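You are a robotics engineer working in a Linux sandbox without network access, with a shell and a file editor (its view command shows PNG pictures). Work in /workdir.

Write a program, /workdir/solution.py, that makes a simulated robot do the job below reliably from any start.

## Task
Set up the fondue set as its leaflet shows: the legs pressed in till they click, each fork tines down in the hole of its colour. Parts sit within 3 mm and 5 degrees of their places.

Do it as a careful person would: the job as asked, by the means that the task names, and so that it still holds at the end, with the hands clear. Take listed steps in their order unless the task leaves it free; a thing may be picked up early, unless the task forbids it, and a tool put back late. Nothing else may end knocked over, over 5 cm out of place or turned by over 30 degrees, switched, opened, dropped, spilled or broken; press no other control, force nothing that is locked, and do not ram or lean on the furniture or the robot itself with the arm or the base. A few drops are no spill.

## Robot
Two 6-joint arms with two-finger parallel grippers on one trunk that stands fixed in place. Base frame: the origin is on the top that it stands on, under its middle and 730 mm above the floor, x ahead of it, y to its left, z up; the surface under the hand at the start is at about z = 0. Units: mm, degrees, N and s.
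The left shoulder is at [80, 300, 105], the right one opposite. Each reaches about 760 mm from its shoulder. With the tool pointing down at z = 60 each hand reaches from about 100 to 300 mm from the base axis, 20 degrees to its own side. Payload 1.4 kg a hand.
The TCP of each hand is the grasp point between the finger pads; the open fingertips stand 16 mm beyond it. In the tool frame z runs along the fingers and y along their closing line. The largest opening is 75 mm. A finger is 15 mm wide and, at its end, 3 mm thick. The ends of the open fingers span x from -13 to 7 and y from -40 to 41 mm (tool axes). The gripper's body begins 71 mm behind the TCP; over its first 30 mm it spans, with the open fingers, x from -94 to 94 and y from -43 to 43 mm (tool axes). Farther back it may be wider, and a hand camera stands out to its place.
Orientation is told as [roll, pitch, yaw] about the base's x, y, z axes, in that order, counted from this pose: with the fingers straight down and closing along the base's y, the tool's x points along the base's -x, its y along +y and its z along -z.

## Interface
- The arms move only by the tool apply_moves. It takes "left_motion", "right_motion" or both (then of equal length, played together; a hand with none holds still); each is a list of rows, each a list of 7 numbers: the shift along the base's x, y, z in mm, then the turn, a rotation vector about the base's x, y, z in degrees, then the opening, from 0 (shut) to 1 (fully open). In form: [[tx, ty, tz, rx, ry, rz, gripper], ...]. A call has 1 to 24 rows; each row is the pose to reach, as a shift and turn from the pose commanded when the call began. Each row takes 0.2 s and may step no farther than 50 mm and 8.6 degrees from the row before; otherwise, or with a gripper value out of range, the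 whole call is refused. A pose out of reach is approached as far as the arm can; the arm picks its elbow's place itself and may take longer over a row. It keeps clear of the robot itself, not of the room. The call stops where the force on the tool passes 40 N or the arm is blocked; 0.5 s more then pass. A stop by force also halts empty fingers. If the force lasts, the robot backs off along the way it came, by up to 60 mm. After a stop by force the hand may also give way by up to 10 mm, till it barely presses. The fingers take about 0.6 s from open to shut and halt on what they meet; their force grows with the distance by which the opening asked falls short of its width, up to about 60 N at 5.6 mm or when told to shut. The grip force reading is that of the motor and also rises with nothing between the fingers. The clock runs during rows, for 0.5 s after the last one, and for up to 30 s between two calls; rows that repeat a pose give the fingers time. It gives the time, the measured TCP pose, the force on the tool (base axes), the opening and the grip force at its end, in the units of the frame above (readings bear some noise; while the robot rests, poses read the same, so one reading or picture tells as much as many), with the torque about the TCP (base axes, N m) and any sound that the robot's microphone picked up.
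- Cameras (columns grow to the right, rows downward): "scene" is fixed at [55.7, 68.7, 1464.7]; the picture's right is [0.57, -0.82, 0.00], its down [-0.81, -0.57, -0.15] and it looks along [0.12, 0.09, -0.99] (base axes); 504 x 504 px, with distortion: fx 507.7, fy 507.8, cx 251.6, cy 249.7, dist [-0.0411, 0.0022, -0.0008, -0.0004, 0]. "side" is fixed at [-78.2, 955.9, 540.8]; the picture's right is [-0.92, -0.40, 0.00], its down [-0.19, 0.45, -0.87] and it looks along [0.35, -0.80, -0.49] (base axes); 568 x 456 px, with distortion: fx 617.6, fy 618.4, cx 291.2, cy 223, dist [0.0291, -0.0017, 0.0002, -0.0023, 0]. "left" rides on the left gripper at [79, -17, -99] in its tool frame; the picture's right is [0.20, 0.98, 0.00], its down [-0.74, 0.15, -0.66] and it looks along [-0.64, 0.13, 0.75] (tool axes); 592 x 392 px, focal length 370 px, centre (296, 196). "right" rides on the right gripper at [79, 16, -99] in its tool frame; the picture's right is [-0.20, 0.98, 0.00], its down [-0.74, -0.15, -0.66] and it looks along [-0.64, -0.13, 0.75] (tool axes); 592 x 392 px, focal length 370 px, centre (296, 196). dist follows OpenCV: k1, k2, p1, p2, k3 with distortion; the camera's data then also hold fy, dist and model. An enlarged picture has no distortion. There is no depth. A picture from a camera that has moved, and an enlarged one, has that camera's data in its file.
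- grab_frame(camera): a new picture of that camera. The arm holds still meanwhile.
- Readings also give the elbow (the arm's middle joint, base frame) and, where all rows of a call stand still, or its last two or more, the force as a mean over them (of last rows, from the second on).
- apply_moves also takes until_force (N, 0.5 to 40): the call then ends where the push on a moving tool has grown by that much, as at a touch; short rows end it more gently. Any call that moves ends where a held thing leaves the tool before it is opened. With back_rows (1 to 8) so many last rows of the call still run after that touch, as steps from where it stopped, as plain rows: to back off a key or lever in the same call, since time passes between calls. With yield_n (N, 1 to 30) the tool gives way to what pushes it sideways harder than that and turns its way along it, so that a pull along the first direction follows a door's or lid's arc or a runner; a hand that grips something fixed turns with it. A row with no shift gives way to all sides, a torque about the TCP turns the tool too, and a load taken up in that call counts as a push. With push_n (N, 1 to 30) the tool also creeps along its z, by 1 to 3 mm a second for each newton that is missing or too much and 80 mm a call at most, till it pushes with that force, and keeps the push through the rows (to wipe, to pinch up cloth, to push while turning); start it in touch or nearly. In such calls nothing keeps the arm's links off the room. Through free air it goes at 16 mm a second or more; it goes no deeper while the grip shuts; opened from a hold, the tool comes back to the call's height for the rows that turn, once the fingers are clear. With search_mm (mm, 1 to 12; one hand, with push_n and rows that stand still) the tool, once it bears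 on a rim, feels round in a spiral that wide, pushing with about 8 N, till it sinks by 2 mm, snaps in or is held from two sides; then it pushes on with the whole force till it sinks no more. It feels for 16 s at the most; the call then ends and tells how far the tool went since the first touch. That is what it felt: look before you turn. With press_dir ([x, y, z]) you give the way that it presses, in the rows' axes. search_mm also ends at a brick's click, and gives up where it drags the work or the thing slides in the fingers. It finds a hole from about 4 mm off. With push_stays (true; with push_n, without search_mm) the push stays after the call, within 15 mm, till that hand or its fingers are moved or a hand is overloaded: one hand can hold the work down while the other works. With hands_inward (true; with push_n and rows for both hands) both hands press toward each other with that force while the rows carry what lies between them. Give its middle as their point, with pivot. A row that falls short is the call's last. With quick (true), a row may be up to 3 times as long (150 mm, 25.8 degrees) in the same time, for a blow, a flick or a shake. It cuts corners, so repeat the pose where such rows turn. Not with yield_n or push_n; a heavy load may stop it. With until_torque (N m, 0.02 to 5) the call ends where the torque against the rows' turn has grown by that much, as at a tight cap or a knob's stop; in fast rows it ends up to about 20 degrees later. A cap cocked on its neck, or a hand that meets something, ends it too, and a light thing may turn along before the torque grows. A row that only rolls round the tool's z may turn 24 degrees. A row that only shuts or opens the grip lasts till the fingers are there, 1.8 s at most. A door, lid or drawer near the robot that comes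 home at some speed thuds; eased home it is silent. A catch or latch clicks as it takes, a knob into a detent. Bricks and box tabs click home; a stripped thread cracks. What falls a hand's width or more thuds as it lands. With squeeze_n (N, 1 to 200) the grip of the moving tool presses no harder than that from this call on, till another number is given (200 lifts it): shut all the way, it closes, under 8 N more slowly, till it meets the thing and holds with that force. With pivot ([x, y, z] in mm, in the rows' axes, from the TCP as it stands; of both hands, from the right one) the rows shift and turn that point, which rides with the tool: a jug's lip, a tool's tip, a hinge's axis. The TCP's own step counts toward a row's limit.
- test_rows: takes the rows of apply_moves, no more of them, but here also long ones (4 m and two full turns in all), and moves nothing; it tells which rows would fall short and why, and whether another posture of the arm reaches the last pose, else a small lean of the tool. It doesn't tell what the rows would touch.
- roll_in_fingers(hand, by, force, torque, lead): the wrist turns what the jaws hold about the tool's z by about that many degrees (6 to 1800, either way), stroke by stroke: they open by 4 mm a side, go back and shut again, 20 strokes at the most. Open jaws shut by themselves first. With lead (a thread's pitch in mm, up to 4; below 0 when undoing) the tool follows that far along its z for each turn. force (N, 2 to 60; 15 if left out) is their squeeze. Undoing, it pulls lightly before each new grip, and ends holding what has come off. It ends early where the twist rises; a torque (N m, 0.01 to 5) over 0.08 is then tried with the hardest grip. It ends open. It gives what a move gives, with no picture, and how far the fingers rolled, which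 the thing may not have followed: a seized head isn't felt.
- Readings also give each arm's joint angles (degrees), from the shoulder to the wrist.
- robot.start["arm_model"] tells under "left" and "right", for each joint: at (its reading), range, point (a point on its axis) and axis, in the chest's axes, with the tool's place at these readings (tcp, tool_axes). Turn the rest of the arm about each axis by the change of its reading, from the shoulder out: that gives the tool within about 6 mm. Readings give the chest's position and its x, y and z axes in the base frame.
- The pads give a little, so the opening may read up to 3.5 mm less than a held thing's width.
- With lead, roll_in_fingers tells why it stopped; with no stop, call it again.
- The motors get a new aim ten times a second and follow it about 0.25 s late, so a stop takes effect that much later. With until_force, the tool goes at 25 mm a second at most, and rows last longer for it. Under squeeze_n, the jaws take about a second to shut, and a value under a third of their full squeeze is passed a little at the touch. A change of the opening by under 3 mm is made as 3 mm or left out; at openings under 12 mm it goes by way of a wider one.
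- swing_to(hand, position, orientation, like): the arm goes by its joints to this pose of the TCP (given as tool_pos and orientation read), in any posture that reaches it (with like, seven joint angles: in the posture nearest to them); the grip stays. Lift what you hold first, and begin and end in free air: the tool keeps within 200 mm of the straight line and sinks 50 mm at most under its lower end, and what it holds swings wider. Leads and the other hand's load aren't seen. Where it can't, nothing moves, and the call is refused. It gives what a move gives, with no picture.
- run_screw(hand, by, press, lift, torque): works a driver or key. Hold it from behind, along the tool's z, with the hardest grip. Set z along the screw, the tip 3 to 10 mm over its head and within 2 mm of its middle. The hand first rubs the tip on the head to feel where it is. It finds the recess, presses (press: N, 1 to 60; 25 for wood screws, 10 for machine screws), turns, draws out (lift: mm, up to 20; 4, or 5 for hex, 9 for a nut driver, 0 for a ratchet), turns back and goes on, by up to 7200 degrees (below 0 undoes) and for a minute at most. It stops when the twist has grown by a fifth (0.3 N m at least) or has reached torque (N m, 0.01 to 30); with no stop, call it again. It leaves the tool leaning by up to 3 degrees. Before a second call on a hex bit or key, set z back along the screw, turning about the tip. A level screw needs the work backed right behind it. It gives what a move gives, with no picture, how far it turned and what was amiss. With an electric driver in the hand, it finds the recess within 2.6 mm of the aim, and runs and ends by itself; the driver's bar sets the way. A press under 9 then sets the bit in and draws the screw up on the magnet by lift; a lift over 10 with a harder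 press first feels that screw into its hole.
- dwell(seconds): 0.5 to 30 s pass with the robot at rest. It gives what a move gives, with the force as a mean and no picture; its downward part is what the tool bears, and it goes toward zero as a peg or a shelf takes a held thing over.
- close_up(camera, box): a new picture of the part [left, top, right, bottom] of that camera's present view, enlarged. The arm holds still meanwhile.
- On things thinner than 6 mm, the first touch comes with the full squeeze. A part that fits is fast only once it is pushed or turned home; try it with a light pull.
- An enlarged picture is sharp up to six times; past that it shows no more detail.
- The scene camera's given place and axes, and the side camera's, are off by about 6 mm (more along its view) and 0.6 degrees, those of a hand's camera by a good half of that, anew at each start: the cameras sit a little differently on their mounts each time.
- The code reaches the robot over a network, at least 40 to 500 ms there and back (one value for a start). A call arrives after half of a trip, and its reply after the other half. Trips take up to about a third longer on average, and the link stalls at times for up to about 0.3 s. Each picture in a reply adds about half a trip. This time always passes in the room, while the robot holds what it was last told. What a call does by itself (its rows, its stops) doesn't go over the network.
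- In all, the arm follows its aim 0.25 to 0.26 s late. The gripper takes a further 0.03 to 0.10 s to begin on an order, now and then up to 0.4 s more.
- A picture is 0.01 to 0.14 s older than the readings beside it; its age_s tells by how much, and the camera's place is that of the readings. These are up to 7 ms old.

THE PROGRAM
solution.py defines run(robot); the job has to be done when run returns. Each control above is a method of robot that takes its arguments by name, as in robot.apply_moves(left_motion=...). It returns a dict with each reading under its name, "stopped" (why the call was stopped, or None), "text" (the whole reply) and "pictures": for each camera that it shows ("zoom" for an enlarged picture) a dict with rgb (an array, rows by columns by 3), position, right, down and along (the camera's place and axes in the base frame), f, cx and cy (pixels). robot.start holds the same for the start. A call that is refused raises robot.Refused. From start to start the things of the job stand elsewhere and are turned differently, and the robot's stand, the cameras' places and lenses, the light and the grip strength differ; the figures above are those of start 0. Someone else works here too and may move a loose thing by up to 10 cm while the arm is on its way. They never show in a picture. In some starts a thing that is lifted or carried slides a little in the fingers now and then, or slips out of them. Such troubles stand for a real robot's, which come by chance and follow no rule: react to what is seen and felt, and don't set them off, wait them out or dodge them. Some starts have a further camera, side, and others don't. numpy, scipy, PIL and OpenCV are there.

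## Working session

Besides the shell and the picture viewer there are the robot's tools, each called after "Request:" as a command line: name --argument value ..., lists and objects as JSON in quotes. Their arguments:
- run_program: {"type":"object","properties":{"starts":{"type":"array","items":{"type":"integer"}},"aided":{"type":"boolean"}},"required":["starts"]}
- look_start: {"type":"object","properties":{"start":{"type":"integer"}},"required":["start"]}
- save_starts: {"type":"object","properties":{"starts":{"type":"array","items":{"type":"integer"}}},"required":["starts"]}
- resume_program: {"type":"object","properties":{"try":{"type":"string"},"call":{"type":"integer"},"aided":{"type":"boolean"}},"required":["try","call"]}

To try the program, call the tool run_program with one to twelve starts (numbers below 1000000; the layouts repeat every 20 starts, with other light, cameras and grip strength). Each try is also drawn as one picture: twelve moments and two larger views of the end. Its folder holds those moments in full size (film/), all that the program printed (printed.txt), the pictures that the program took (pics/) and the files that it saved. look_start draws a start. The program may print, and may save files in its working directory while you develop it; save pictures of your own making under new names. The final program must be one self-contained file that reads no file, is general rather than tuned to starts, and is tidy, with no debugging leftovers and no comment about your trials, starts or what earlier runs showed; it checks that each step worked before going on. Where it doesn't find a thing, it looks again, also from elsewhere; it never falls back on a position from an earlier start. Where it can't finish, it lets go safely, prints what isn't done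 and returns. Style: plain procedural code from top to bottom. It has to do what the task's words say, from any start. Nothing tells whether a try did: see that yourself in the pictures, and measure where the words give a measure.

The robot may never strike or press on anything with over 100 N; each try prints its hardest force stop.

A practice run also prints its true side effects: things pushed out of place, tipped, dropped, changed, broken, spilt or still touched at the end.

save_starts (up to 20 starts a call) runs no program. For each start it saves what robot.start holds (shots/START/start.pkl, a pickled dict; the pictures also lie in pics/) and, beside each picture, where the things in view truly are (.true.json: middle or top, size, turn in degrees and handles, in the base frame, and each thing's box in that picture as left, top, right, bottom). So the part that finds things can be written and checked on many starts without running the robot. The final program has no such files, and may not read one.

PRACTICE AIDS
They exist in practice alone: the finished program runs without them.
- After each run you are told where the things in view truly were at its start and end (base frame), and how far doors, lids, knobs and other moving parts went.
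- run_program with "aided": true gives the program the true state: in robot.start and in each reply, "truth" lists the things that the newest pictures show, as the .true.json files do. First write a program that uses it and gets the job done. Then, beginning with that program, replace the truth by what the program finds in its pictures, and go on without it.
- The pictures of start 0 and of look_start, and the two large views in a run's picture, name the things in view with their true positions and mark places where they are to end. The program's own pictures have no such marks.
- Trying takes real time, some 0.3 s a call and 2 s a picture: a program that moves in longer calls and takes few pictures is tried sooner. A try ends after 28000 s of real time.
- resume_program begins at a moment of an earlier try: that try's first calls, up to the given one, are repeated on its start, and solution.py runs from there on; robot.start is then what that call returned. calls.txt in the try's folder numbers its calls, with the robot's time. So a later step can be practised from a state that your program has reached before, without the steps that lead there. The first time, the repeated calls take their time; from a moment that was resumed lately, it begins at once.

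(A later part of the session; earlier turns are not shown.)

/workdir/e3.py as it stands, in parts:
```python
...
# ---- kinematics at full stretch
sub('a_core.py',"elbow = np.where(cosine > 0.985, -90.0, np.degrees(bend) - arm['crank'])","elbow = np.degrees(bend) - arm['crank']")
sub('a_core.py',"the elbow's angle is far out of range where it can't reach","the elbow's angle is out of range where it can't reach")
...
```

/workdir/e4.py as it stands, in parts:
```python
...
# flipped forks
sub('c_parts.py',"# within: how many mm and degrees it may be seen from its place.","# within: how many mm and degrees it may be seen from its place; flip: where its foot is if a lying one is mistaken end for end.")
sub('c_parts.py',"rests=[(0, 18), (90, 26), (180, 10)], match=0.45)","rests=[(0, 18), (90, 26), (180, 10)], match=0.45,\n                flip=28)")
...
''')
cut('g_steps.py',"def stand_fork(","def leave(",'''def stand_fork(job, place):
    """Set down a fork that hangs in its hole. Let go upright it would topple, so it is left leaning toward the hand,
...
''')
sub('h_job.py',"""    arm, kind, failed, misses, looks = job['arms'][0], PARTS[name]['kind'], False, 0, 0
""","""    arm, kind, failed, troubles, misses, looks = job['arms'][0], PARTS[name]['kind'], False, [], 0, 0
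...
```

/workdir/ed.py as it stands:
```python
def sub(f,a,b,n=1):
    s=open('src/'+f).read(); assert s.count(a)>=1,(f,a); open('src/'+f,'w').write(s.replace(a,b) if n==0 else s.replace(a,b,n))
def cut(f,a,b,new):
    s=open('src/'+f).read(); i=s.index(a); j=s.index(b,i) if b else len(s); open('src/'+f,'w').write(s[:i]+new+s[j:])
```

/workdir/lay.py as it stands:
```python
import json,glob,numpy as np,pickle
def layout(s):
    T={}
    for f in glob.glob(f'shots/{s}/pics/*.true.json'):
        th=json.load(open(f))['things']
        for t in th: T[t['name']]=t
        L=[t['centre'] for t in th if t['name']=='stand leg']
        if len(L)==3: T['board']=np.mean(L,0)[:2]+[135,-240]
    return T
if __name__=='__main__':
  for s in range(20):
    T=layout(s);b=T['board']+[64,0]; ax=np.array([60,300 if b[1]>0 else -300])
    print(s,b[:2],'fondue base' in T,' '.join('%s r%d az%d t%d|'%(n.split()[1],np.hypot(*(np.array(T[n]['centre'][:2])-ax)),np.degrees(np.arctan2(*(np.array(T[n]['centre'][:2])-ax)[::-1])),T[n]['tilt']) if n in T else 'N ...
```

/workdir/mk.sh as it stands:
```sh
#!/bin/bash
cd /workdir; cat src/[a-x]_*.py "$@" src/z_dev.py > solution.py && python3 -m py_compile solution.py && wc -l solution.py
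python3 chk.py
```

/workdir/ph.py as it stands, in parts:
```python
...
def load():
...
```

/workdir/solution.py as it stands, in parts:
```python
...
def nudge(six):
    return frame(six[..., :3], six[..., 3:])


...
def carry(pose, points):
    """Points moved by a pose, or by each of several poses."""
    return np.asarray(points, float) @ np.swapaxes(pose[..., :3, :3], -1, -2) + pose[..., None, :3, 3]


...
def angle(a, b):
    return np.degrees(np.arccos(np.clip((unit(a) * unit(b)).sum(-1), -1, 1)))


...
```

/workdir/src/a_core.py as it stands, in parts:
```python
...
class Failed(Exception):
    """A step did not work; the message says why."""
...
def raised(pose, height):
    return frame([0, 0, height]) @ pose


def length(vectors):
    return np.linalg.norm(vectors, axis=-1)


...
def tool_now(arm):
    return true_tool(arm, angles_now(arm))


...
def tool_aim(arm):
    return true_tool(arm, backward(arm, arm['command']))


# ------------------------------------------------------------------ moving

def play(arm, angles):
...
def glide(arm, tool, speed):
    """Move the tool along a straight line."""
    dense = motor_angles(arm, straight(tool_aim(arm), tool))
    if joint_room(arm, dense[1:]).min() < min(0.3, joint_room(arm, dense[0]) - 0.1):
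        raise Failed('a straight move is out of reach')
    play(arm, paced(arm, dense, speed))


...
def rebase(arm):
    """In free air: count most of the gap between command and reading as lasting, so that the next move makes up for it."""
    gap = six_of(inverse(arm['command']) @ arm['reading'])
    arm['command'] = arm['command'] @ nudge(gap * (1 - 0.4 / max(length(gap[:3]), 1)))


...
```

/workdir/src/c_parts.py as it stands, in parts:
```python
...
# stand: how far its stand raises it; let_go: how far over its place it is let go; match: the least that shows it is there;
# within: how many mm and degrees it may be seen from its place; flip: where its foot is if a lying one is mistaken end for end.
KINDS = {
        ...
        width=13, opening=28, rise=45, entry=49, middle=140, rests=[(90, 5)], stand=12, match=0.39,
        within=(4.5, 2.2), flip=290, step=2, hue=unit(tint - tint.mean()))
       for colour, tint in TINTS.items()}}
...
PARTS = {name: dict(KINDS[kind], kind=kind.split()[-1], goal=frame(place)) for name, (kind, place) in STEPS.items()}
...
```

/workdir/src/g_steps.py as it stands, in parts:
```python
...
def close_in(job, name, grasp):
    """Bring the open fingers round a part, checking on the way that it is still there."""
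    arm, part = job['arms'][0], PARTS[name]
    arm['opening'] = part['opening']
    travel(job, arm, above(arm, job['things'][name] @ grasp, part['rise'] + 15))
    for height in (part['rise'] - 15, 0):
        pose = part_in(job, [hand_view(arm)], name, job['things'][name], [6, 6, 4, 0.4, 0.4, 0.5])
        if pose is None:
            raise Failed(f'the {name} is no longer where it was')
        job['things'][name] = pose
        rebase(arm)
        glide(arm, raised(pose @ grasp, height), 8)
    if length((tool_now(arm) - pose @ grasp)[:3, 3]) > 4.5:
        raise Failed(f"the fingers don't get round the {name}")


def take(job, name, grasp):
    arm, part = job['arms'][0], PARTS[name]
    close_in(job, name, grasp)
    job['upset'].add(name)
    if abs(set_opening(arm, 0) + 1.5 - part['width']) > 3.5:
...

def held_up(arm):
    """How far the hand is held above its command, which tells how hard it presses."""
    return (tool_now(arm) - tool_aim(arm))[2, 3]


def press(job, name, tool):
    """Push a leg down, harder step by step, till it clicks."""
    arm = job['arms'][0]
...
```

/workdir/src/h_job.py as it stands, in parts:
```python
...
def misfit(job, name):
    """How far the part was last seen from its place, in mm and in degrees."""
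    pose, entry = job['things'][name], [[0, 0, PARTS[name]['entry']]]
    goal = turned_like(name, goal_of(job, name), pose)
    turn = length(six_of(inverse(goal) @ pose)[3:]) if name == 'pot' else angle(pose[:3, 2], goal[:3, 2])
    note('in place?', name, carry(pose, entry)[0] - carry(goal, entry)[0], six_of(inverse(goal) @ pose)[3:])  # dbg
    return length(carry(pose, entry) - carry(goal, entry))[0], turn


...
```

```bash
cd /workdir && cat src/f_find.py; cat res.py fk.py; ls
```

```text
# ------------------------------------------------------------------ searching the table

def scene_views(robot, arms):
    """Enlarged pictures from the scene camera that together cover the table."""
    camera, views = read_camera(robot.start['pictures']['scene']), []
    hidden = [np.vstack(surface_points([part]) + circle(22, 0, 6)[:, None]) for arm in arms for part in arm_solids(arm)]
    for target in grid((170, 470), (-600, -300, 0, 300, 600), [20]):
        picture = take_picture(robot, 'scene', zoom_box(robot, 'scene', camera, target + grid([-190, 190], [-190, 190], [0])))
        views.append(dict(make_view(picture, read_camera(picture), hidden), target=target, reach=150))
        views[-1]['id'] = DEV['n']  # dbg
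    return views


def table_spots(job, step):
    """Spots where a loose part may lie: on the table, the board or the base's plate."""
    spots, surroundings = grid(np.arange(20, 620, step), np.arange(-750, 750, step), [0]), put_at(job['board'], SURROUNDINGS)
    for top in (surroundings[0], *put_at(job['base'], BASE['solids'][:1])):
        spots[gaps_to([top], spots * [1, 1, 0] + UP * 5) < 0, 2] = top[-1]
    return spots[(gaps_to(surroundings[1:], spots + UP * 30) > 0) & (length(spots - job['arms'][0]['foot']) < 630)]


def resting(thing, rest, yaws):
    """Poses of a thing that leans by rest[0] degrees, with its middle rest[1] over the origin."""
    return frame(UP * rest[1]) @ about('z', np.array(yaws)) @ about('y', -rest[0]) @ frame(-UP * thing['middle'])


def likely_spots(view, spots, thing, height):
    """The spots at which the view could show the thing's middle, in groups that are seen from about the same side."""
    spots = spots[np.abs(spots - view['target'])[:, :2].max(1) <= view['reach']]
    pixels = project(view, spots + UP * height)
    likely = pick_pixels(view['clear'], pixels) > 0
    if 'hue' in thing:
        hues = np.clip(128 + 100 * np.log(view['rgb'] + 25) @ thing['hue'], 0, 255).astype(np.uint8)
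        likely &= pick_pixels(cv2.subtract(hues, cv2.medianBlur(hues, 51)), pixels) > 20
    groups = np.rint((spots[likely] - view['target']) / view['pose'][2, 3] * 3)[:, :2] @ [1, 100]
    return [spots[likely][groups == group] for group in np.unique(groups)]


def sightings(views, spots, thing, rest):
    """The best few places at which the views show something like a thing at rest: the match and pose of each."""
    found, middles, best, step = [], [], [], thing.get('step', 4)
    for view in views:
        for near in likely_spots(view, spots, thing, rest[1]):
            for turn in resting(thing, rest, range(0, 360, 8) if rest[0] == 90 else thing.get('yaws', [0])):
                poses, edges = frame(near) @ turn, visible_edges(view, thing, frame(near.mean(0)) @ turn)
                poses = poses[np.argsort(-best_match(view, edges[::len(edges) // 14 + 1], poses, step))[:100]]
                found += zip(best_match(view, edges, poses, step), poses, [view] * len(poses))
    for _, pose, view in sorted(found, key=lambda entry: -entry[0]):
        middle = carry(pose, [UP * thing['middle']])[0]
        if all(length(middle - other) > 15 for other in middles):
            middles.append(middle)
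            best.append(search_pose([view], thing, pose, [8, 8, 0, 0, 0, 8], frame(middle))[::-1])
        if len(best) == 12:
            break
    return best


def note_parts(job, views, leads, least):
    """Add what the views show to the `leads` for each missing part, and take up the likeliest that matches well enough."""
    eye = views[0]['pose'][:3, 3]
    for name, part in PARTS.items():
        if name in job['things']:
            continue
        known, upset = set_solids(dict(job, stands=[]))[1:], name in job['upset']
        spots, taken = table_spots(job, part.get('step', 4)), known + job['mistakes'].get(name, [])
        spots = spots if upset else spots[spots[:, 2] <= BOARD_TOP]
        likely = [solid(0, 99, at=job['last'][name][:2])] if name in job['last'] else put_at(job['board'], SURROUNDINGS[:1])
        for rest in part['rests'] if upset else [np.add(part['rests'][0], (0, part.get('stand', 0)))]:
            for match, pose in sightings(views, spots[gaps_to(taken, spots + UP * rest[1]) > 11], part, rest):
                middle = middle_of(name, pose)[None]
                doubt = abs(rest[0] - part['rests'][0][0]) + np.clip(gaps_to(likely, middle * [1, 1, 0], 300.0)[0] - 110, 0, 150)
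                if in_sight(known, eye, middle, 3)[0]:
                    leads[name].append((match - doubt / 1000, pose))
        leads[name] = [(value, pose) for value, pose in leads[name] if gaps_to(taken, middle_of(name, pose)[None])[0] > 11
                       and gaps_to(taken, carry(pose, surface_points(part['solids']))).min() > -8]
        value, pose = max(leads[name], key=lambda lead: lead[0], default=(0, None))
        note('leads', name, least, ' '.join('%.2f%s%d' % (m, middle_of(name, p).round(), angle(p[:3, 2], UP)) for m, p in sorted(leads[name], key=lambda l: -l[0])[:3]))  # dbg
        if value > least * (0.9 if 'hue' in part else 1):
            job['things'][name] = pose


def search_by_hand(job, views, leads, names):
    """Look over the table with the hand's camera till these parts are found; first where the `views` are blind."""
    arm, spots = job['arms'][0], table_spots(job, 20) + UP * 20
    azimuth, reach, pitch, yaw = grid(range(-75, 76, 15), (200, 270, 340), (5, 15, 25), (-105, -70, 0, 70, 105)).T
    tools = (frame(arm['foot']) @ about('z', azimuth) @ frame(np.outer(reach, [1, 0, 0]) + UP * 190)
             @ about('y', -pitch) @ tilt(yaw))
    tools = tools[joint_room(arm, motor_angles(arm, tools)) > 3]
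    tools = tools[arm_gaps(arm, motor_angles(arm, tools), obstacles(job, arm), hand_balls(arm, arm['opening'])).min(1) > 35]
    local = carry(inverse(tools @ hand_camera(arm)), spots)
    sees = (np.abs(local[..., :2] / local[..., 2:] - [0, -0.22]) < [0.65, 0.22]).all(-1) & (length(local) < 430) & (local[..., 2] > 0)
    hidden = np.all([pick_pixels(view['clear'], project(view, spots + circle(25, 0, 4)[:, None])) == 0 for view in views], 0)
    unseen = (0.05 + hidden.mean(0)) * np.exp(-gaps_to(put_at(job['board'], SURROUNDINGS[:1]), spots, 300.0) / 120)
    for name in set(names) & set(job['last']):
        unseen = unseen / 5 + (0.25 + hidden.mean(0)) * np.exp(-(length(spots - job['last'][name]) / 130) ** 2)
    for least in np.linspace(0.56, 0.36, 12):
        if all(name in job['things'] for name in names):
            break
        best = (sees @ unseen).argmax()
        travel(job, arm, tools[best])
        note_parts(job, [dict(hand_view(arm), target=spots[sees[best]].mean(0), reach=260)], leads, least)
        unseen[sees[best]] /= 4
        sees[best] = False


def search(job, name, moved):
    """Look for a part that isn't where it was held to be, with the arms out of the way and high over the board.

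    If it is thought to have `moved`, what has changed since the survey and lies near its last place comes first."""
    wary = dict(job, stands=job['stands'] + put_at(job['board'], [solid(0, 72, half=BOARD_HALF + 60, at=BOARD_MIDDLE)]))
    for arm in job['arms']:
        park(wary, arm, 100)
    views, leads = scene_views(job['robot'], job['arms']), {name: [] for name in PARTS}
    if moved:
        views = [dict(view, earlier=earlier) for view, earlier in zip(views, job['views'])]
    else:
        job = dict(job, last={})
    note_parts(job, views, leads, 0.5)
    for arm in job['arms']:
        park(wary, arm, 0)
    search_by_hand(job, views, leads, [name])


def dismiss(job, name, pose):
    """Note that what was taken for a part is something else."""
    job['things'].pop(name, None)
    job['mistakes'].setdefault(name, []).append(solid(0, 200, 12, at=middle_of(name, pose)[:2]))


def locate(job, name):
    """Find out exactly where a part is. Returns whether it was found."""
    for searches in range(10):
        if searches == 5:
            job['mistakes'].pop(name, None)
        if searches > 2:
            job['upset'].add(name)
        if searches:
            search(job, name, moved=searches % 3 != 2)
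        if name not in job['things']:
            continue
        guess = job['things'][name]
        try:
            if inspect(job, name):
                return True
        except Failed:
            if near_goal(job, name, guess):
                raise
            del job['things'][name]
        if searches:
            dismiss(job, name, guess)
        else:
            job['last'][name] = middle_of(name, guess)
    return False


def survey(robot, arms):
    """Find the base and the parts, and calibrate both arms. The arm nearer to the base works, the other one watches."""
    for swing in (100, 50, 0):
        for arm in arms:
            way = [np.linspace(a, b, 25) for a, b in ((angles_now(arm), folded(arm, 0)), (folded(arm, 0), folded(arm, swing)))]
            play(arm, paced(arm, np.vstack(way), 45))
        views = scene_views(robot, arms)
        spots = grid(np.arange(200, 620, 4), np.arange(-600, 600, 4), [0])
        match, base = max(sightings(views, spots, BASE, (0, 0)), key=lambda lead: lead[0])
        note('base at', match, six_of(base))  # dbg
        if match > 0.6:
            break
    else:
        raise Failed("the base can't be found")
    arms.sort(key=lambda arm: length(arm['foot'] - base[:3, 3]))
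    job = dict(robot=robot, arms=arms, base=base, board=base, views=views, things={}, stands=[],
               last={}, upset=set(), mistakes={}, clicked=set())
    leads = {name: [] for name in PARTS}
    note_parts(job, views, leads, 0.58)
    for arm, count in zip(arms[::-1], (3, 8)):
        park(job, arms[1], 0)
        park(job, arm, 0)
        calibrate(job, arm, count)
    search_by_hand(job, views, leads, PARTS)
    job['stands'] = [solid(0, 32, 28, at=pose[:2, 3]) for name, pose in job['things'].items() if PARTS[name]['kind'] == 'leg']
    job['rests'] = [part for name, pose in job['things'].items() if PARTS[name]['kind'] == 'fork'
                    for part in put_at(pose, [solid(0, 178, 25)])]
    return job
# res.py run: last true offsets of the parts from their places (aided runs)
import sys,glob,pickle,numpy as np
from lay import layout
G={'burner cup':[(0,0,42)],'fuel tin':[(0,0,47)],'burner lid':[(0,0,64)],'stand leg':[(58,0,76),(-29,50.2,76),(-29,-50.2,76)],'pot ring':[(0,0,116)],'fondue pot':[(0,0,146)]}
for d in sorted(glob.glob('runs/%03d_start*'%int(sys.argv[1]))):
    s=int(d.split('start')[1]);seat=np.r_[np.round(layout(s%20)['board']/10)*10+[60,25],0]
    log=pickle.load(open(d+'/log.pkl','rb'));last={}
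    for n,r in log:
        for t in r.get('truth',[]):
            c=np.array(t['centre'])-seat
            if t['name'] in G:
                g=np.array(G[t['name']]);k=np.linalg.norm(g-c,axis=1).argmin()
                if np.linalg.norm(g[k]-c)<15: last[t['name'].split()[1]+str(k if len(g)>1 else '')]=(c-g[k],t['tilt'])
    print(s,seat[:2],' '.join('%s(%d,%d,%d)t%d'%(n,*np.round(v),t) for n,(v,t) in last.items()))
# fk.py runs...: true states of forks standing in the block (distinct states), from aided logs
import sys,glob,pickle,numpy as np
from lay import layout
for r in sys.argv[1:]:
  for d in sorted(glob.glob('runs/%03d_start*'%int(r))):
    s=int(d.split('start')[1]);seat=np.r_[np.round(layout(s%20)['board']/10)*10+[60,25],0]
    try: log=pickle.load(open(d+'/log.pkl','rb'))
    except Exception: continue
    out={};w=None
    hand='right' if s%20 in (1,11) else 'left'
    for i,(n,r_) in enumerate(log):
        w=r_.get(hand+'_width',w)
        for t in r_.get('truth',[]):
            if t['name']=='fondue fork' and w>18:
                c=np.array(t['centre'])-seat-[0,-117,121];k=int(np.clip(np.round((c[0]+54)/36),0,3));c[0]-=k*36-54
                if np.abs(c).max()<14:
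                    v='(%d,%d,%d)t%s y%s'%(*np.round(c),t['tilt'],t['yaw'])
                    L=out.setdefault(k,[])
                    if not L or L[-1]!=v: L.append(v)
    if out: print(d[5:],' | '.join('%d: '%k+' '.join(v) for k,v in sorted(out.items(),reverse=True)))
__pycache__
ba1.pkl
ba1.py
cal1.pkl
cal1.py
cal2.py
cal3.py
cal4.pkl
cal4.py
cal5.py
cal6.py
chk.py
dims.py
dims1.py
e1.py
e2.py
e3.py
e4.py
ed.py
fk.py
fk2.py
fk_search.py
fr.py
g1.py
geo.py
kin.py
lay.py
lg.py
mk.sh
mont.py
mv.py
nt.sh
p1.py
p2.py
ph.py
pics
probe_lib.py
pt.py
res.py
rl.py
runs
shots
show.py
sl1.pkl
sl1.py
sl2.pkl
sl2.py
sl3.py
sl4.py
sl5.py
slides.py
solution.py
src
src_bak1
src_bak2
src_bak3
src_bak4
src_bak5
start0
t1.py
t10.py
t11.py
t12.py
t13.py
t14.py
t15.py
t16.py
t17.py
t18.py
t19.py
t19.sh
t2.py
t20.py
t21.py
t22.py
t23.py
t3.py
t4.py
t5.py
t6.py
t7.py
t8.py
t9.py
v
vis.npy
```

```bash
cd /workdir && grep -n "FAILED" runs/020_start91/notes.txt | head; cat nt.sh; n=$(grep "FAILED" runs/020_start91/notes.txt | head -1 | sed 's/^\[\([0-9]*\)\].*/\1/'); W=200 ./nt.sh 20_91 $((n-6)) $((n+16))
```

```text
76:[50] FAILED cup the cup is no longer where it was
475:[311] FAILED red fork the fingers don't get round the red fork
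495:[322] FAILED red fork the fingers don't get round the red fork
#!/bin/bash
# nt.sh run_start from to [grep -v pattern]
f=$(ls -d runs/$(printf %03d ${1%_*})_start${1#*_})/notes.txt
awk -v a=$2 -v b=$3 '{n=$1; gsub(/[][]/,"",n); if(n+0>=a && n+0<=b && $1 ~ /^\[/) print}' $f | grep -Ev "${4:-route}" | sed 's/  */ /g; s/\[ /[/g; s/ \]/]/g' | cut -c1-${W:-190}
[45] play right 15 209.00 at [285.66 -32.54 80.1] lag [-1.33 0.48 -0.51] F [-4.9, -5.5, -2.0] w 75.00 0.00 
[46] part cup 2 0.75 0.45 [-2.52 -0.35 2.88 -0.57 3.96 -0.] [281.51 -41.75 12.92]
[46] evidence cup [0.69 0.77] [106, 102]
[46] in place? cup [-137.15 98.56 -14.4] [-1.02 3.87 0.03]
[46] grasp cup [6, 0] 0.99 0.99
[47] play right 13 214.80 at [282.78 -42.54 99.68] lag [0. -1.07 -0.34] F [2.3, 1.8, 1.7] w 70.00 0.00 
[48] part cup 1 0.80 0.49 [1.93 2.4 -4.09 -0.04 0.03 0.] [284.67 -39.18 8.79]
[49] play right 6 217.90 at [285.12 -38.76 67.16] lag [0.41 0.3 1.39] F [0.0, -0.1, 1.7] w 70.00 0.00 
[50] part cup 1 0.06 0.10 [-2.71 1.5 -0.34 -0.01 0.01 0.] [281.96 -37.68 8.45]
[50] FAILED cup the cup is no longer where it was
[51] play right 8 221.60 at [285.77 -37.64 122.45] lag [0.57 0.5 0.66] F [-3.9, -4.8, -3.4] w 70.00 0.10 
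[51] viewpoints right 475 -10.86 [1. 1.]
[52] play right 4 225.30 at [275.72 -48.11 79.24] lag [-0.88 -0.2 0.39] F [2.1, 3.3, 1.2] w 70.00 0.10 
[54] play right 15 230.00 at [286.75 -29.6 79.] lag [-0.06 0.25 -0.26] F [-3.4, -3.4, -0.4] w 70.00 0.00 
[55] part cup 2 0.05 0.05 [-0.16 8.09 7.25 3.36 -10.8 -0.] [287.88 -30.04 16.39]
[55] part cup 2 0.02 0.03 [20.88 4.56 14.11 2.81 4.13 0.] [304.26 -33.74 22.96]
[56] play right 23 238.50 at [40.57 -485.78 203.64] lag [-0.46 -1.02 -0.24] F [0.6, -1.1, 2.0] w 70.00 0.00 
[57] play left 19 243.60 at [20.05 489.72 207.43] lag [1.17 0.3 1.29] F [-1.1, 1.2, 1.3] w 75.00 0.00 
```

```bash
cd /workdir && W=170 ./nt.sh 20_91 305 338 'route|viewpoints|evidence'
```

```text
[305] part red fork 2 0.59 0.55 [-1. -2.75 -7.7 -1.11 5.54 -2.08] [386.66 -430.95 5.82]
[305] part red fork 2 0.43 0.45 [5.94 -2.6 -7.47 -1.47 -4.42 0.58] [104.75 -429.74 8.79]
[305] in place? red fork [-134.86 -172.13 -70.47] [-1.9 -84.45 -0.2]
[305] grasp red fork [1, 14] 0.53 0.96
[306] play right 24 775.70 at [235.63 -390.02 134.81] lag [-0.91 0.67 -0.39] F [0.9, -1.6, 1.5] w 28.00 0.00 
[307] play right 9 778.40 at [236.16 -424.98 89.95] lag [-0.92 1.71 -0.84] F [-0.6, -3.5, 1.9] w 28.00 0.00 
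[308] part red fork 1 0.72 0.44 [0.77 1.58 -0.27 0. -0. 0.07] [388.08 -429.07 19.04]
[309] play right 6 782.00 at [238.1 -423.77 60.71] lag [0.42 1.36 0.35] F [-2.5, -1.0, -0.9] w 28.00 0.00 
[310] part red fork 1 0.71 0.50 [-0.88 -0.09 0.13 -0. -0. 0.03] [387.2 -429.08 19.17]
[311] play right 6 785.00 at [240.25 -425.19 35.16] lag [3.48 0.34 4.67] F [-8.7, -0.5, 9.1] w 28.00 0.10 
[311] FAILED red fork the fingers don't get round the red fork
[312] play right 8 787.60 at [239.57 -426.86 89.47] lag [-0.77 -1.69 -0.56] F [-0.2, 0.1, -2.9] w 28.00 0.00 
[313] play right 18 792.80 at [257.53 -395.73 124.93] lag [1.64 -2.78 0.2] F [-2.7, 1.3, -1.2] w 28.00 0.10 
[315] play right 18 798.10 at [202.09 -409.53 119.88] lag [-0.84 -0.55 0.41] F [1.1, -1.2, 0.7] w 28.00 0.10 
[316] part red fork 2 0.56 0.56 [1.86 -0.7 4.26 -0.75 2.21 0.9] [389. -427.6 18.06]
[316] part red fork 2 0.43 0.38 [1.37 -1.27 3.17 0.14 -0.87 1.52] [98.63 -426.64 20.2]
[316] in place? red fork [-132.73 -169.67 -61.07] [-0.88 -87.8 0.35]
[316] grasp red fork [1, 3] 0.60 0.96
[317] play right 24 805.10 at [236.83 -390.73 131.71] lag [-0.33 -0.31 0.26] F [0.0, 0.1, -1.5] w 28.00 0.10 
[318] play right 9 807.80 at [238.26 -425.01 88.15] lag [-0.52 1.07 -0.78] F [0.6, -1.3, 1.2] w 28.00 0.00 
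[319] part red fork 1 0.74 0.74 [-0.47 0.68 0.09 0. -0.01 0.09] [388.63 -426.65 23.52]
[320] play right 6 810.70 at [237.75 -425.07 59.79] lag [-0.54 0.36 0.97] F [-1.9, -1.7, 1.0] w 28.00 0.10 
[321] part red fork 1 0.74 0.70 [0.11 0.67 0.37 -0. -0.01 0.08] [388.74 -425.79 23.9]
[322] play right 6 813.50 at [242.32 -427.11 33.92] lag [3.96 -1.93 4.71] F [-6.8, 1.1, 9.1] w 28.00 0.10 
[322] FAILED red fork the fingers don't get round the red fork
[323] play right 8 816.10 at [242.59 -429.25 87.77] lag [0.33 -2.2 -0.97] F [-1.9, -1.6, 0.3] w 28.00 0.10 
[324] play right 18 821.00 at [257.66 -393.13 130.17] lag [0.53 -0.81 0.49] F [-2.5, 1.3, -1.9] w 28.00 0.10 
[326] play right 18 826.60 at [204.67 -408.97 124.61] lag [0.36 -0.35 0.32] F [0.9, -1.8, 1.5] w 28.00 0.00 
[327] part red fork 2 0.58 0.53 [-0.09 -1.67 -1.99 -0.1 1.33 0.12] [388.61 -427.17 18.66]
[327] part red fork 2 0.44 0.47 [0.11 -1.58 -1.37 -0.48 0.61 0.37] [98.86 -426.32 23.96]
[327] in place? red fork [-133.14 -169.5 -61.21] [-0.12 -88.69 0.05]
[327] grasp red fork [1, 14] 0.64 0.96
[328] play right 24 834.00 at [236.83 -391.04 136.58] lag [-0.22 -0.36 0.55] F [1.4, -0.9, 1.8] w 28.00 0.10 
[329] play right 9 836.90 at [237.6 -426.08 93.12] lag [-0.69 0.34 -0.14] F [2.1, 2.2, -2.2] w 28.00 0.00 
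[330] part red fork 1 0.74 0.74 [-0.09 0.84 0.37 -0. -0.01 0.09] [388.56 -426.1 22.26]
[331] play right 6 839.90 at [238.46 -426.48 64.69] lag [0.35 -0.85 1.15] F [-1.2, 0.5, 0.8] w 28.00 0.20 
[332] part red fork 1 0.75 0.80 [3.35 1.11 1.1 -0.01 -0.01 0.12] [391.91 -424.71 23.39]
[333] play right 6 842.90 at [242.98 -423.71 35.56] lag [1.56 0.94 1.02] F [-3.0, -0.5, 0.1] w 28.00 0.00 
[334] play right 2 844.50 at [242.83 -424.02 35.38] lag [1.36 0.64 0.82] F [-1.9, -0.4, 2.5] w 12.00 50.80 
[335] play right 7 846.90 at [242.03 -423.99 79.12] lag [0.55 0.6 -0.42] F [-0.3, -0.4, -3.6] w 12.00 50.80 
[336] held red fork near [-0.24 0.05 0.18 -0.08 -0.03 0.04] gain 2.76 0.91 [2.24 0.22 -6.83 0.64 0.98 -1.24]
[336] place red fork 2 0.97 [472.76 -257.44 32. 0. 0. 179.78]
[337] play right 24 853.90 at [399.16 -350.29 267.42] lag [-1.06 -1.18 -0.37] F [1.8, -0.2, 3.5] w 12.00 51.40 
[338] play right 9 856.60 at [466.48 -258.45 249.55] lag [-1. -1.01 -0.58] F [1.0, 0.0, 1.9] w 12.00 51.30 
```

```bash
cd /workdir && cp -r src src_bak6 && python3 - <<'E'
from ed import *
sub('g_steps.py',"""        rebase(arm)
        glide(arm, raised(pose @ grasp, height), 8)
    if length((tool_now(arm) - pose @ grasp)[:3, 3]) > 4.5:
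        raise Failed(f"the fingers don't get round the {name}")
""","""        rebase(arm)
        if not height and length((tool_now(arm) - pose @ grasp)[:2, 3]) > 3:
            glide(arm, raised(pose @ grasp, part['rise'] - 15), 8)
            rebase(arm)
        glide(arm, raised(pose @ grasp, height), 8)
    if length((tool_now(arm) - pose @ grasp)[:3, 3]) > (7.5 if part['kind'] == 'fork' else 4.5):
        raise Failed(f"the fingers don't get round the {name}")
    if held_up(arm) > 3 and part['kind'] == 'fork':
        glide(arm, raised(tool_now(arm), 1), 8)
""")
sub('g_steps.py','''def held_up(arm):
    """How far the hand is held above its command, which tells how hard it presses."""
    return (tool_now(arm) - tool_aim(arm))[2, 3]


''','')
sub('a_core.py','''# ------------------------------------------------------------------ moving
''','''def held_up(arm):
    """How far the hand is held above its command, which tells how hard it presses."""
    return (tool_now(arm) - tool_aim(arm))[2, 3]


# ------------------------------------------------------------------ moving
''')
sub('h_job.py',"""    pose, entry = job['things'][name], [[0, 0, PARTS[name]['entry']]]
""","""    pose, entry = job['things'][name], [[0, 0, PARTS[name].get('judged', PARTS[name]['entry'])]]
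""")
sub('c_parts.py',"within=(4.5, 2.2), flip=290","within=(3.7, 2.2), judged=89, flip=290")
sub('c_parts.py',"# within: how many mm and degrees it may be seen from its place; flip:","# within: how many mm and degrees it may be seen from its place, at the height `judged`;\n# flip:")
E
./mk.sh; grep -n "in place? .* fork" runs/020_start9[01]/notes.txt | awk '{ $1=""; print }' | grep -v "\-[0-9][0-9][0-9]\." | tail -12; cat chk.py
```

```text
1650 solution.py
unused: []
 in place? red fork [ 2.63 0.91 -1.5 ] [-0.12 -2.12 0. ]
 in place? yellow fork [ 2.54 1.05 -1.57] [-0.05 -0.01 0. ]
 in place? green fork [ 2.42 0.94 -1.33] [-0.04 0.1 -0. ]
 in place? blue fork [ 2.51 0.38 -0.51] [-0.02 0.04 0. ]
 in place? red fork [ 2.38 1.14 -0.85] [-0.22 0.33 0. ]
 in place? yellow fork [ 2.32 -0.85 -0.52] [0.06 0.87 0. ]
 in place? green fork [ 2.84 -0.78 -0.79] [0.56 1.27 0. ]
 in place? blue fork [-67.96 177.17 -69.36] [ 62.17 -70. 60.81]
 in place? blue fork [ 2.65 -0.3 -1.1 ] [0.34 0.62 0. ]
import dis,builtins,sys
code=compile(open('solution.py').read(),'solution.py','exec');G={};exec(code,G);used=set()
def walk(c):
    for i in dis.get_instructions(c):
        if i.opname in('LOAD_GLOBAL','LOAD_NAME'):
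            used.add(i.argval)
            if i.argval not in G and not hasattr(builtins,i.argval): print('UNDEFINED',i.argval,'in',c.co_name)
    for k in c.co_consts:
        if hasattr(k,'co_code'): walk(k)
walk(code)
print('unused:',[k for k in G if k not in used and not k.startswith('__')])
```

```bash
cd /workdir && cat > fk3.py <<'E'
import sys,glob,pickle,re,numpy as np
import solution as S
out=[]
for r in sys.argv[1:]:
  for d in sorted(glob.glob('runs/%03d_start*'%int(r))):
    try: marks=pickle.load(open(d+'/marks.pkl','rb'))
    except Exception: continue
    l=[l for l in open(d+'/notes.txt') if 'base at' in l][-1]
    six=np.array([float(x) for x in l.split('[')[-1].strip().rstrip(']').split()]);base=S.nudge(six)
    for n,k,v in marks:
        if k=='inspect' and 'fork' in v[0] and v[3] is not None:
            g=base@S.PARTS[v[0]]['goal'];o=S.carry(v[3],[[0,0,89]])[0]-S.carry(g,[[0,0,89]])[0]
            if np.linalg.norm(o)<12: out.append((np.linalg.norm(o),np.linalg.norm(o[:2]),d[5:],v[0],o.round(1),round(S.angle(v[3][:3,2],S.UP),1)))
out.sort(key=lambda x:-x[0])
print(len(out),np.percentile([o[0] for o in out],[50,75,90]),np.percentile([o[1] for o in out],[50,75,90]))
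for o in out[:12]: print('%.2f %.2f'%o[:2],*o[2:])
E
python3 fk3.py 18 19 20; python3 fk.py 19 20 | cut -c1-260
```

```text
84 [2.72 2.94 3.12] [2.4  2.53 2.73]
4.47 4.20 020_start90 red fork [ 4.1  0.8 -1.5] 2.1
3.93 3.88 018_start63 yellow fork [ 3.8  0.9 -0.6] 1.7
3.74 3.32 019_start79 yellow fork [ 3.1  1.1 -1.7] 0.9
3.24 2.85 019_start86 red fork [ 2.6  1.2 -1.5] 0.1
3.17 2.68 020_start85 red fork [ 2.5  1.  -1.7] 0.1
3.17 2.53 019_start74 red fork [ 2.3  1.1 -1.9] 0.4
3.16 2.75 020_start90 yellow fork [ 2.6  1.  -1.6] 0.1
3.15 2.59 019_start74 green fork [ 2.3  1.2 -1.8] 0.3
3.12 2.48 019_start79 blue fork [ 2.2  1.  -1.9] 0.2
3.12 2.46 019_start76 red fork [ 2.3  1.  -1.9] 0.1
3.11 2.56 019_start80 green fork [ 2.3  1.1 -1.8] 0.4
3.08 2.79 018_start67 blue fork [ 2.6  1.  -1.3] 0.2
019_start73 3: (-8,1,-1)t7 y90.0 (2,1,0)t0 y90.0 | 2: (-8,1,-1)t7 y90.0 (2,1,0)t0 y89.0 | 1: (-8,1,-1)t7 y90.0 (2,1,0)t0 y90.0 | 0: (-8,1,-1)t7 y90.0
019_start74 3: (-8,1,-1)t7 y90.0 (2,1,0)t0 y91.0 | 2: (-8,1,-1)t7 y90.0 (2,1,0)t0 y92.0 | 1: (-8,1,-1)t7 y90.0 (2,1,0)t0 y89.0 | 0: (-8,1,-1)t7 y90.0
019_start75 3: (-8,1,-1)t7 y90.0 (2,1,0)t0 y89.0 | 2: (-8,1,-1)t7 y90.0 (2,1,0)t0 y93.0 | 1: (-8,1,-1)t7 y90.0 (2,1,0)t0 y91.0 | 0: (-8,1,-1)t7 y90.0
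019_start76 3: (-8,1,-1)t7 y90.0 (2,1,0)t0 y88.0 | 2: (-8,1,-1)t7 y90.0 (2,1,0)t0 y92.0 | 1: (-8,1,-1)t7 y90.0 (2,1,0)t0 y89.0 | 0: (-8,0,-1)t7 y90.0
019_start78 3: (-8,0,-1)t7 y90.0 (2,1,0)t0 y92.0 (3,1,0)t0 y92.0 | 2: (-8,1,-1)t7 y90.0 (2,1,0)t0 y89.0 | 1: (-8,1,-1)t7 y90.0 (2,1,0)t0 y89.0 | 0: (-8,0,-1)t7 y90.0
019_start79 3: (-8,1,-1)t7 y90.0 (2,0,0)t0 y90.0 | 2: (-8,1,-1)t7 y90.0 (3,1,0)t1 y94.0 | 1: (-8,1,-1)t7 y90.0 (2,1,0)t0 y87.0 | 0: (-8,1,-1)t7 y90.0
019_start80 3: (-8,1,-1)t7 y90.0 (2,1,0)t0 y91.0 | 2: (-8,1,-1)t7 y90.0 (2,1,0)t0 y92.0 | 1: (-8,1,-1)t7 y90.0 (2,1,0)t0 y88.0 | 0: (-8,0,-1)t7 y90.0
019_start86 3: (-8,1,-1)t7 y90.0 (2,1,0)t0 y91.0 (3,1,0)t0 y91.0 | 2: (-8,1,-1)t7 y90.0 (2,1,0)t0 y90.0 | 1: (-8,0,-1)t7 y90.0 (2,0,0)t0 y83.0 | 0: (-8,1,-1)t7 y90.0
020_start81 3: (-8,0,-1)t7 y90.0 (3,0,0)t0 y87.0 | 2: (-8,-1,-1)t7 y90.0 (2,-1,0)t0 y89.0 (3,-1,0)t0 y89.0 | 1: (-8,-1,-1)t7 y90.0 (2,-1,0)t0 y86.0 (3,-1,0)t0 y86.0 | 0: (-2,0,0)t0 y90.0
020_start84 3: (-8,1,-1)t7 y90.0 (2,1,0)t0 y90.0 | 2: (-8,1,-1)t7 y90.0 (2,1,0)t0 y88.0 | 1: (-8,1,-1)t7 y90.0 (3,1,0)t0 y93.0 | 0: (-8,-1,-1)t7 y91.0
020_start85 3: (-8,1,-1)t7 y90.0 (2,1,0)t0 y90.0 (3,1,0)t0 y90.0 | 2: (-8,1,-1)t7 y90.0 (2,1,0)t0 y90.0 | 1: (-8,1,-1)t7 y90.0 (2,1,0)t0 y85.0 | 0: (-8,1,-1)t7 y90.0
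020_start88 3: (-8,-1,-1)t7 y90.0 (2,0,0)t0 y94.0 (3,0,0)t0 y94.0 | 2: (-8,0,-1)t7 y90.0 (2,0,0)t0 y90.0 | 1: (-8,1,-1)t7 y90.0 (2,1,0)t0 y91.0 | 0: (-8,-1,-1)t7 y90.0
020_start90 3: (4,1,0)t2 y90.0 | 2: (-8,1,-1)t7 y90.0 (2,1,0)t0 y88.0 (3,1,0)t0 y88.0 | 1: (-8,1,-1)t7 y90.0 (2,1,0)t0 y89.0 | 0: (-8,1,-1)t7 y90.0
020_start91 3: (-8,1,-1)t7 y90.0 (2,1,0)t0 y91.0 (3,1,0)t0 y91.0 | 2: (-8,-1,-1)t7 y90.0 (2,-1,0)t0 y90.0 | 1: (-8,0,-1)t7 y90.0 (2,0,0)t0 y91.0 | 0: (-8,0,-1)t7 y91.0
```

```bash
cd /workdir && python3 -c "
from ed import *
sub('c_parts.py','within=(3.7, 2.2)','within=(3.5, 2.2)')" && ./mk.sh
```

```text
1650 solution.py
unused: []
```

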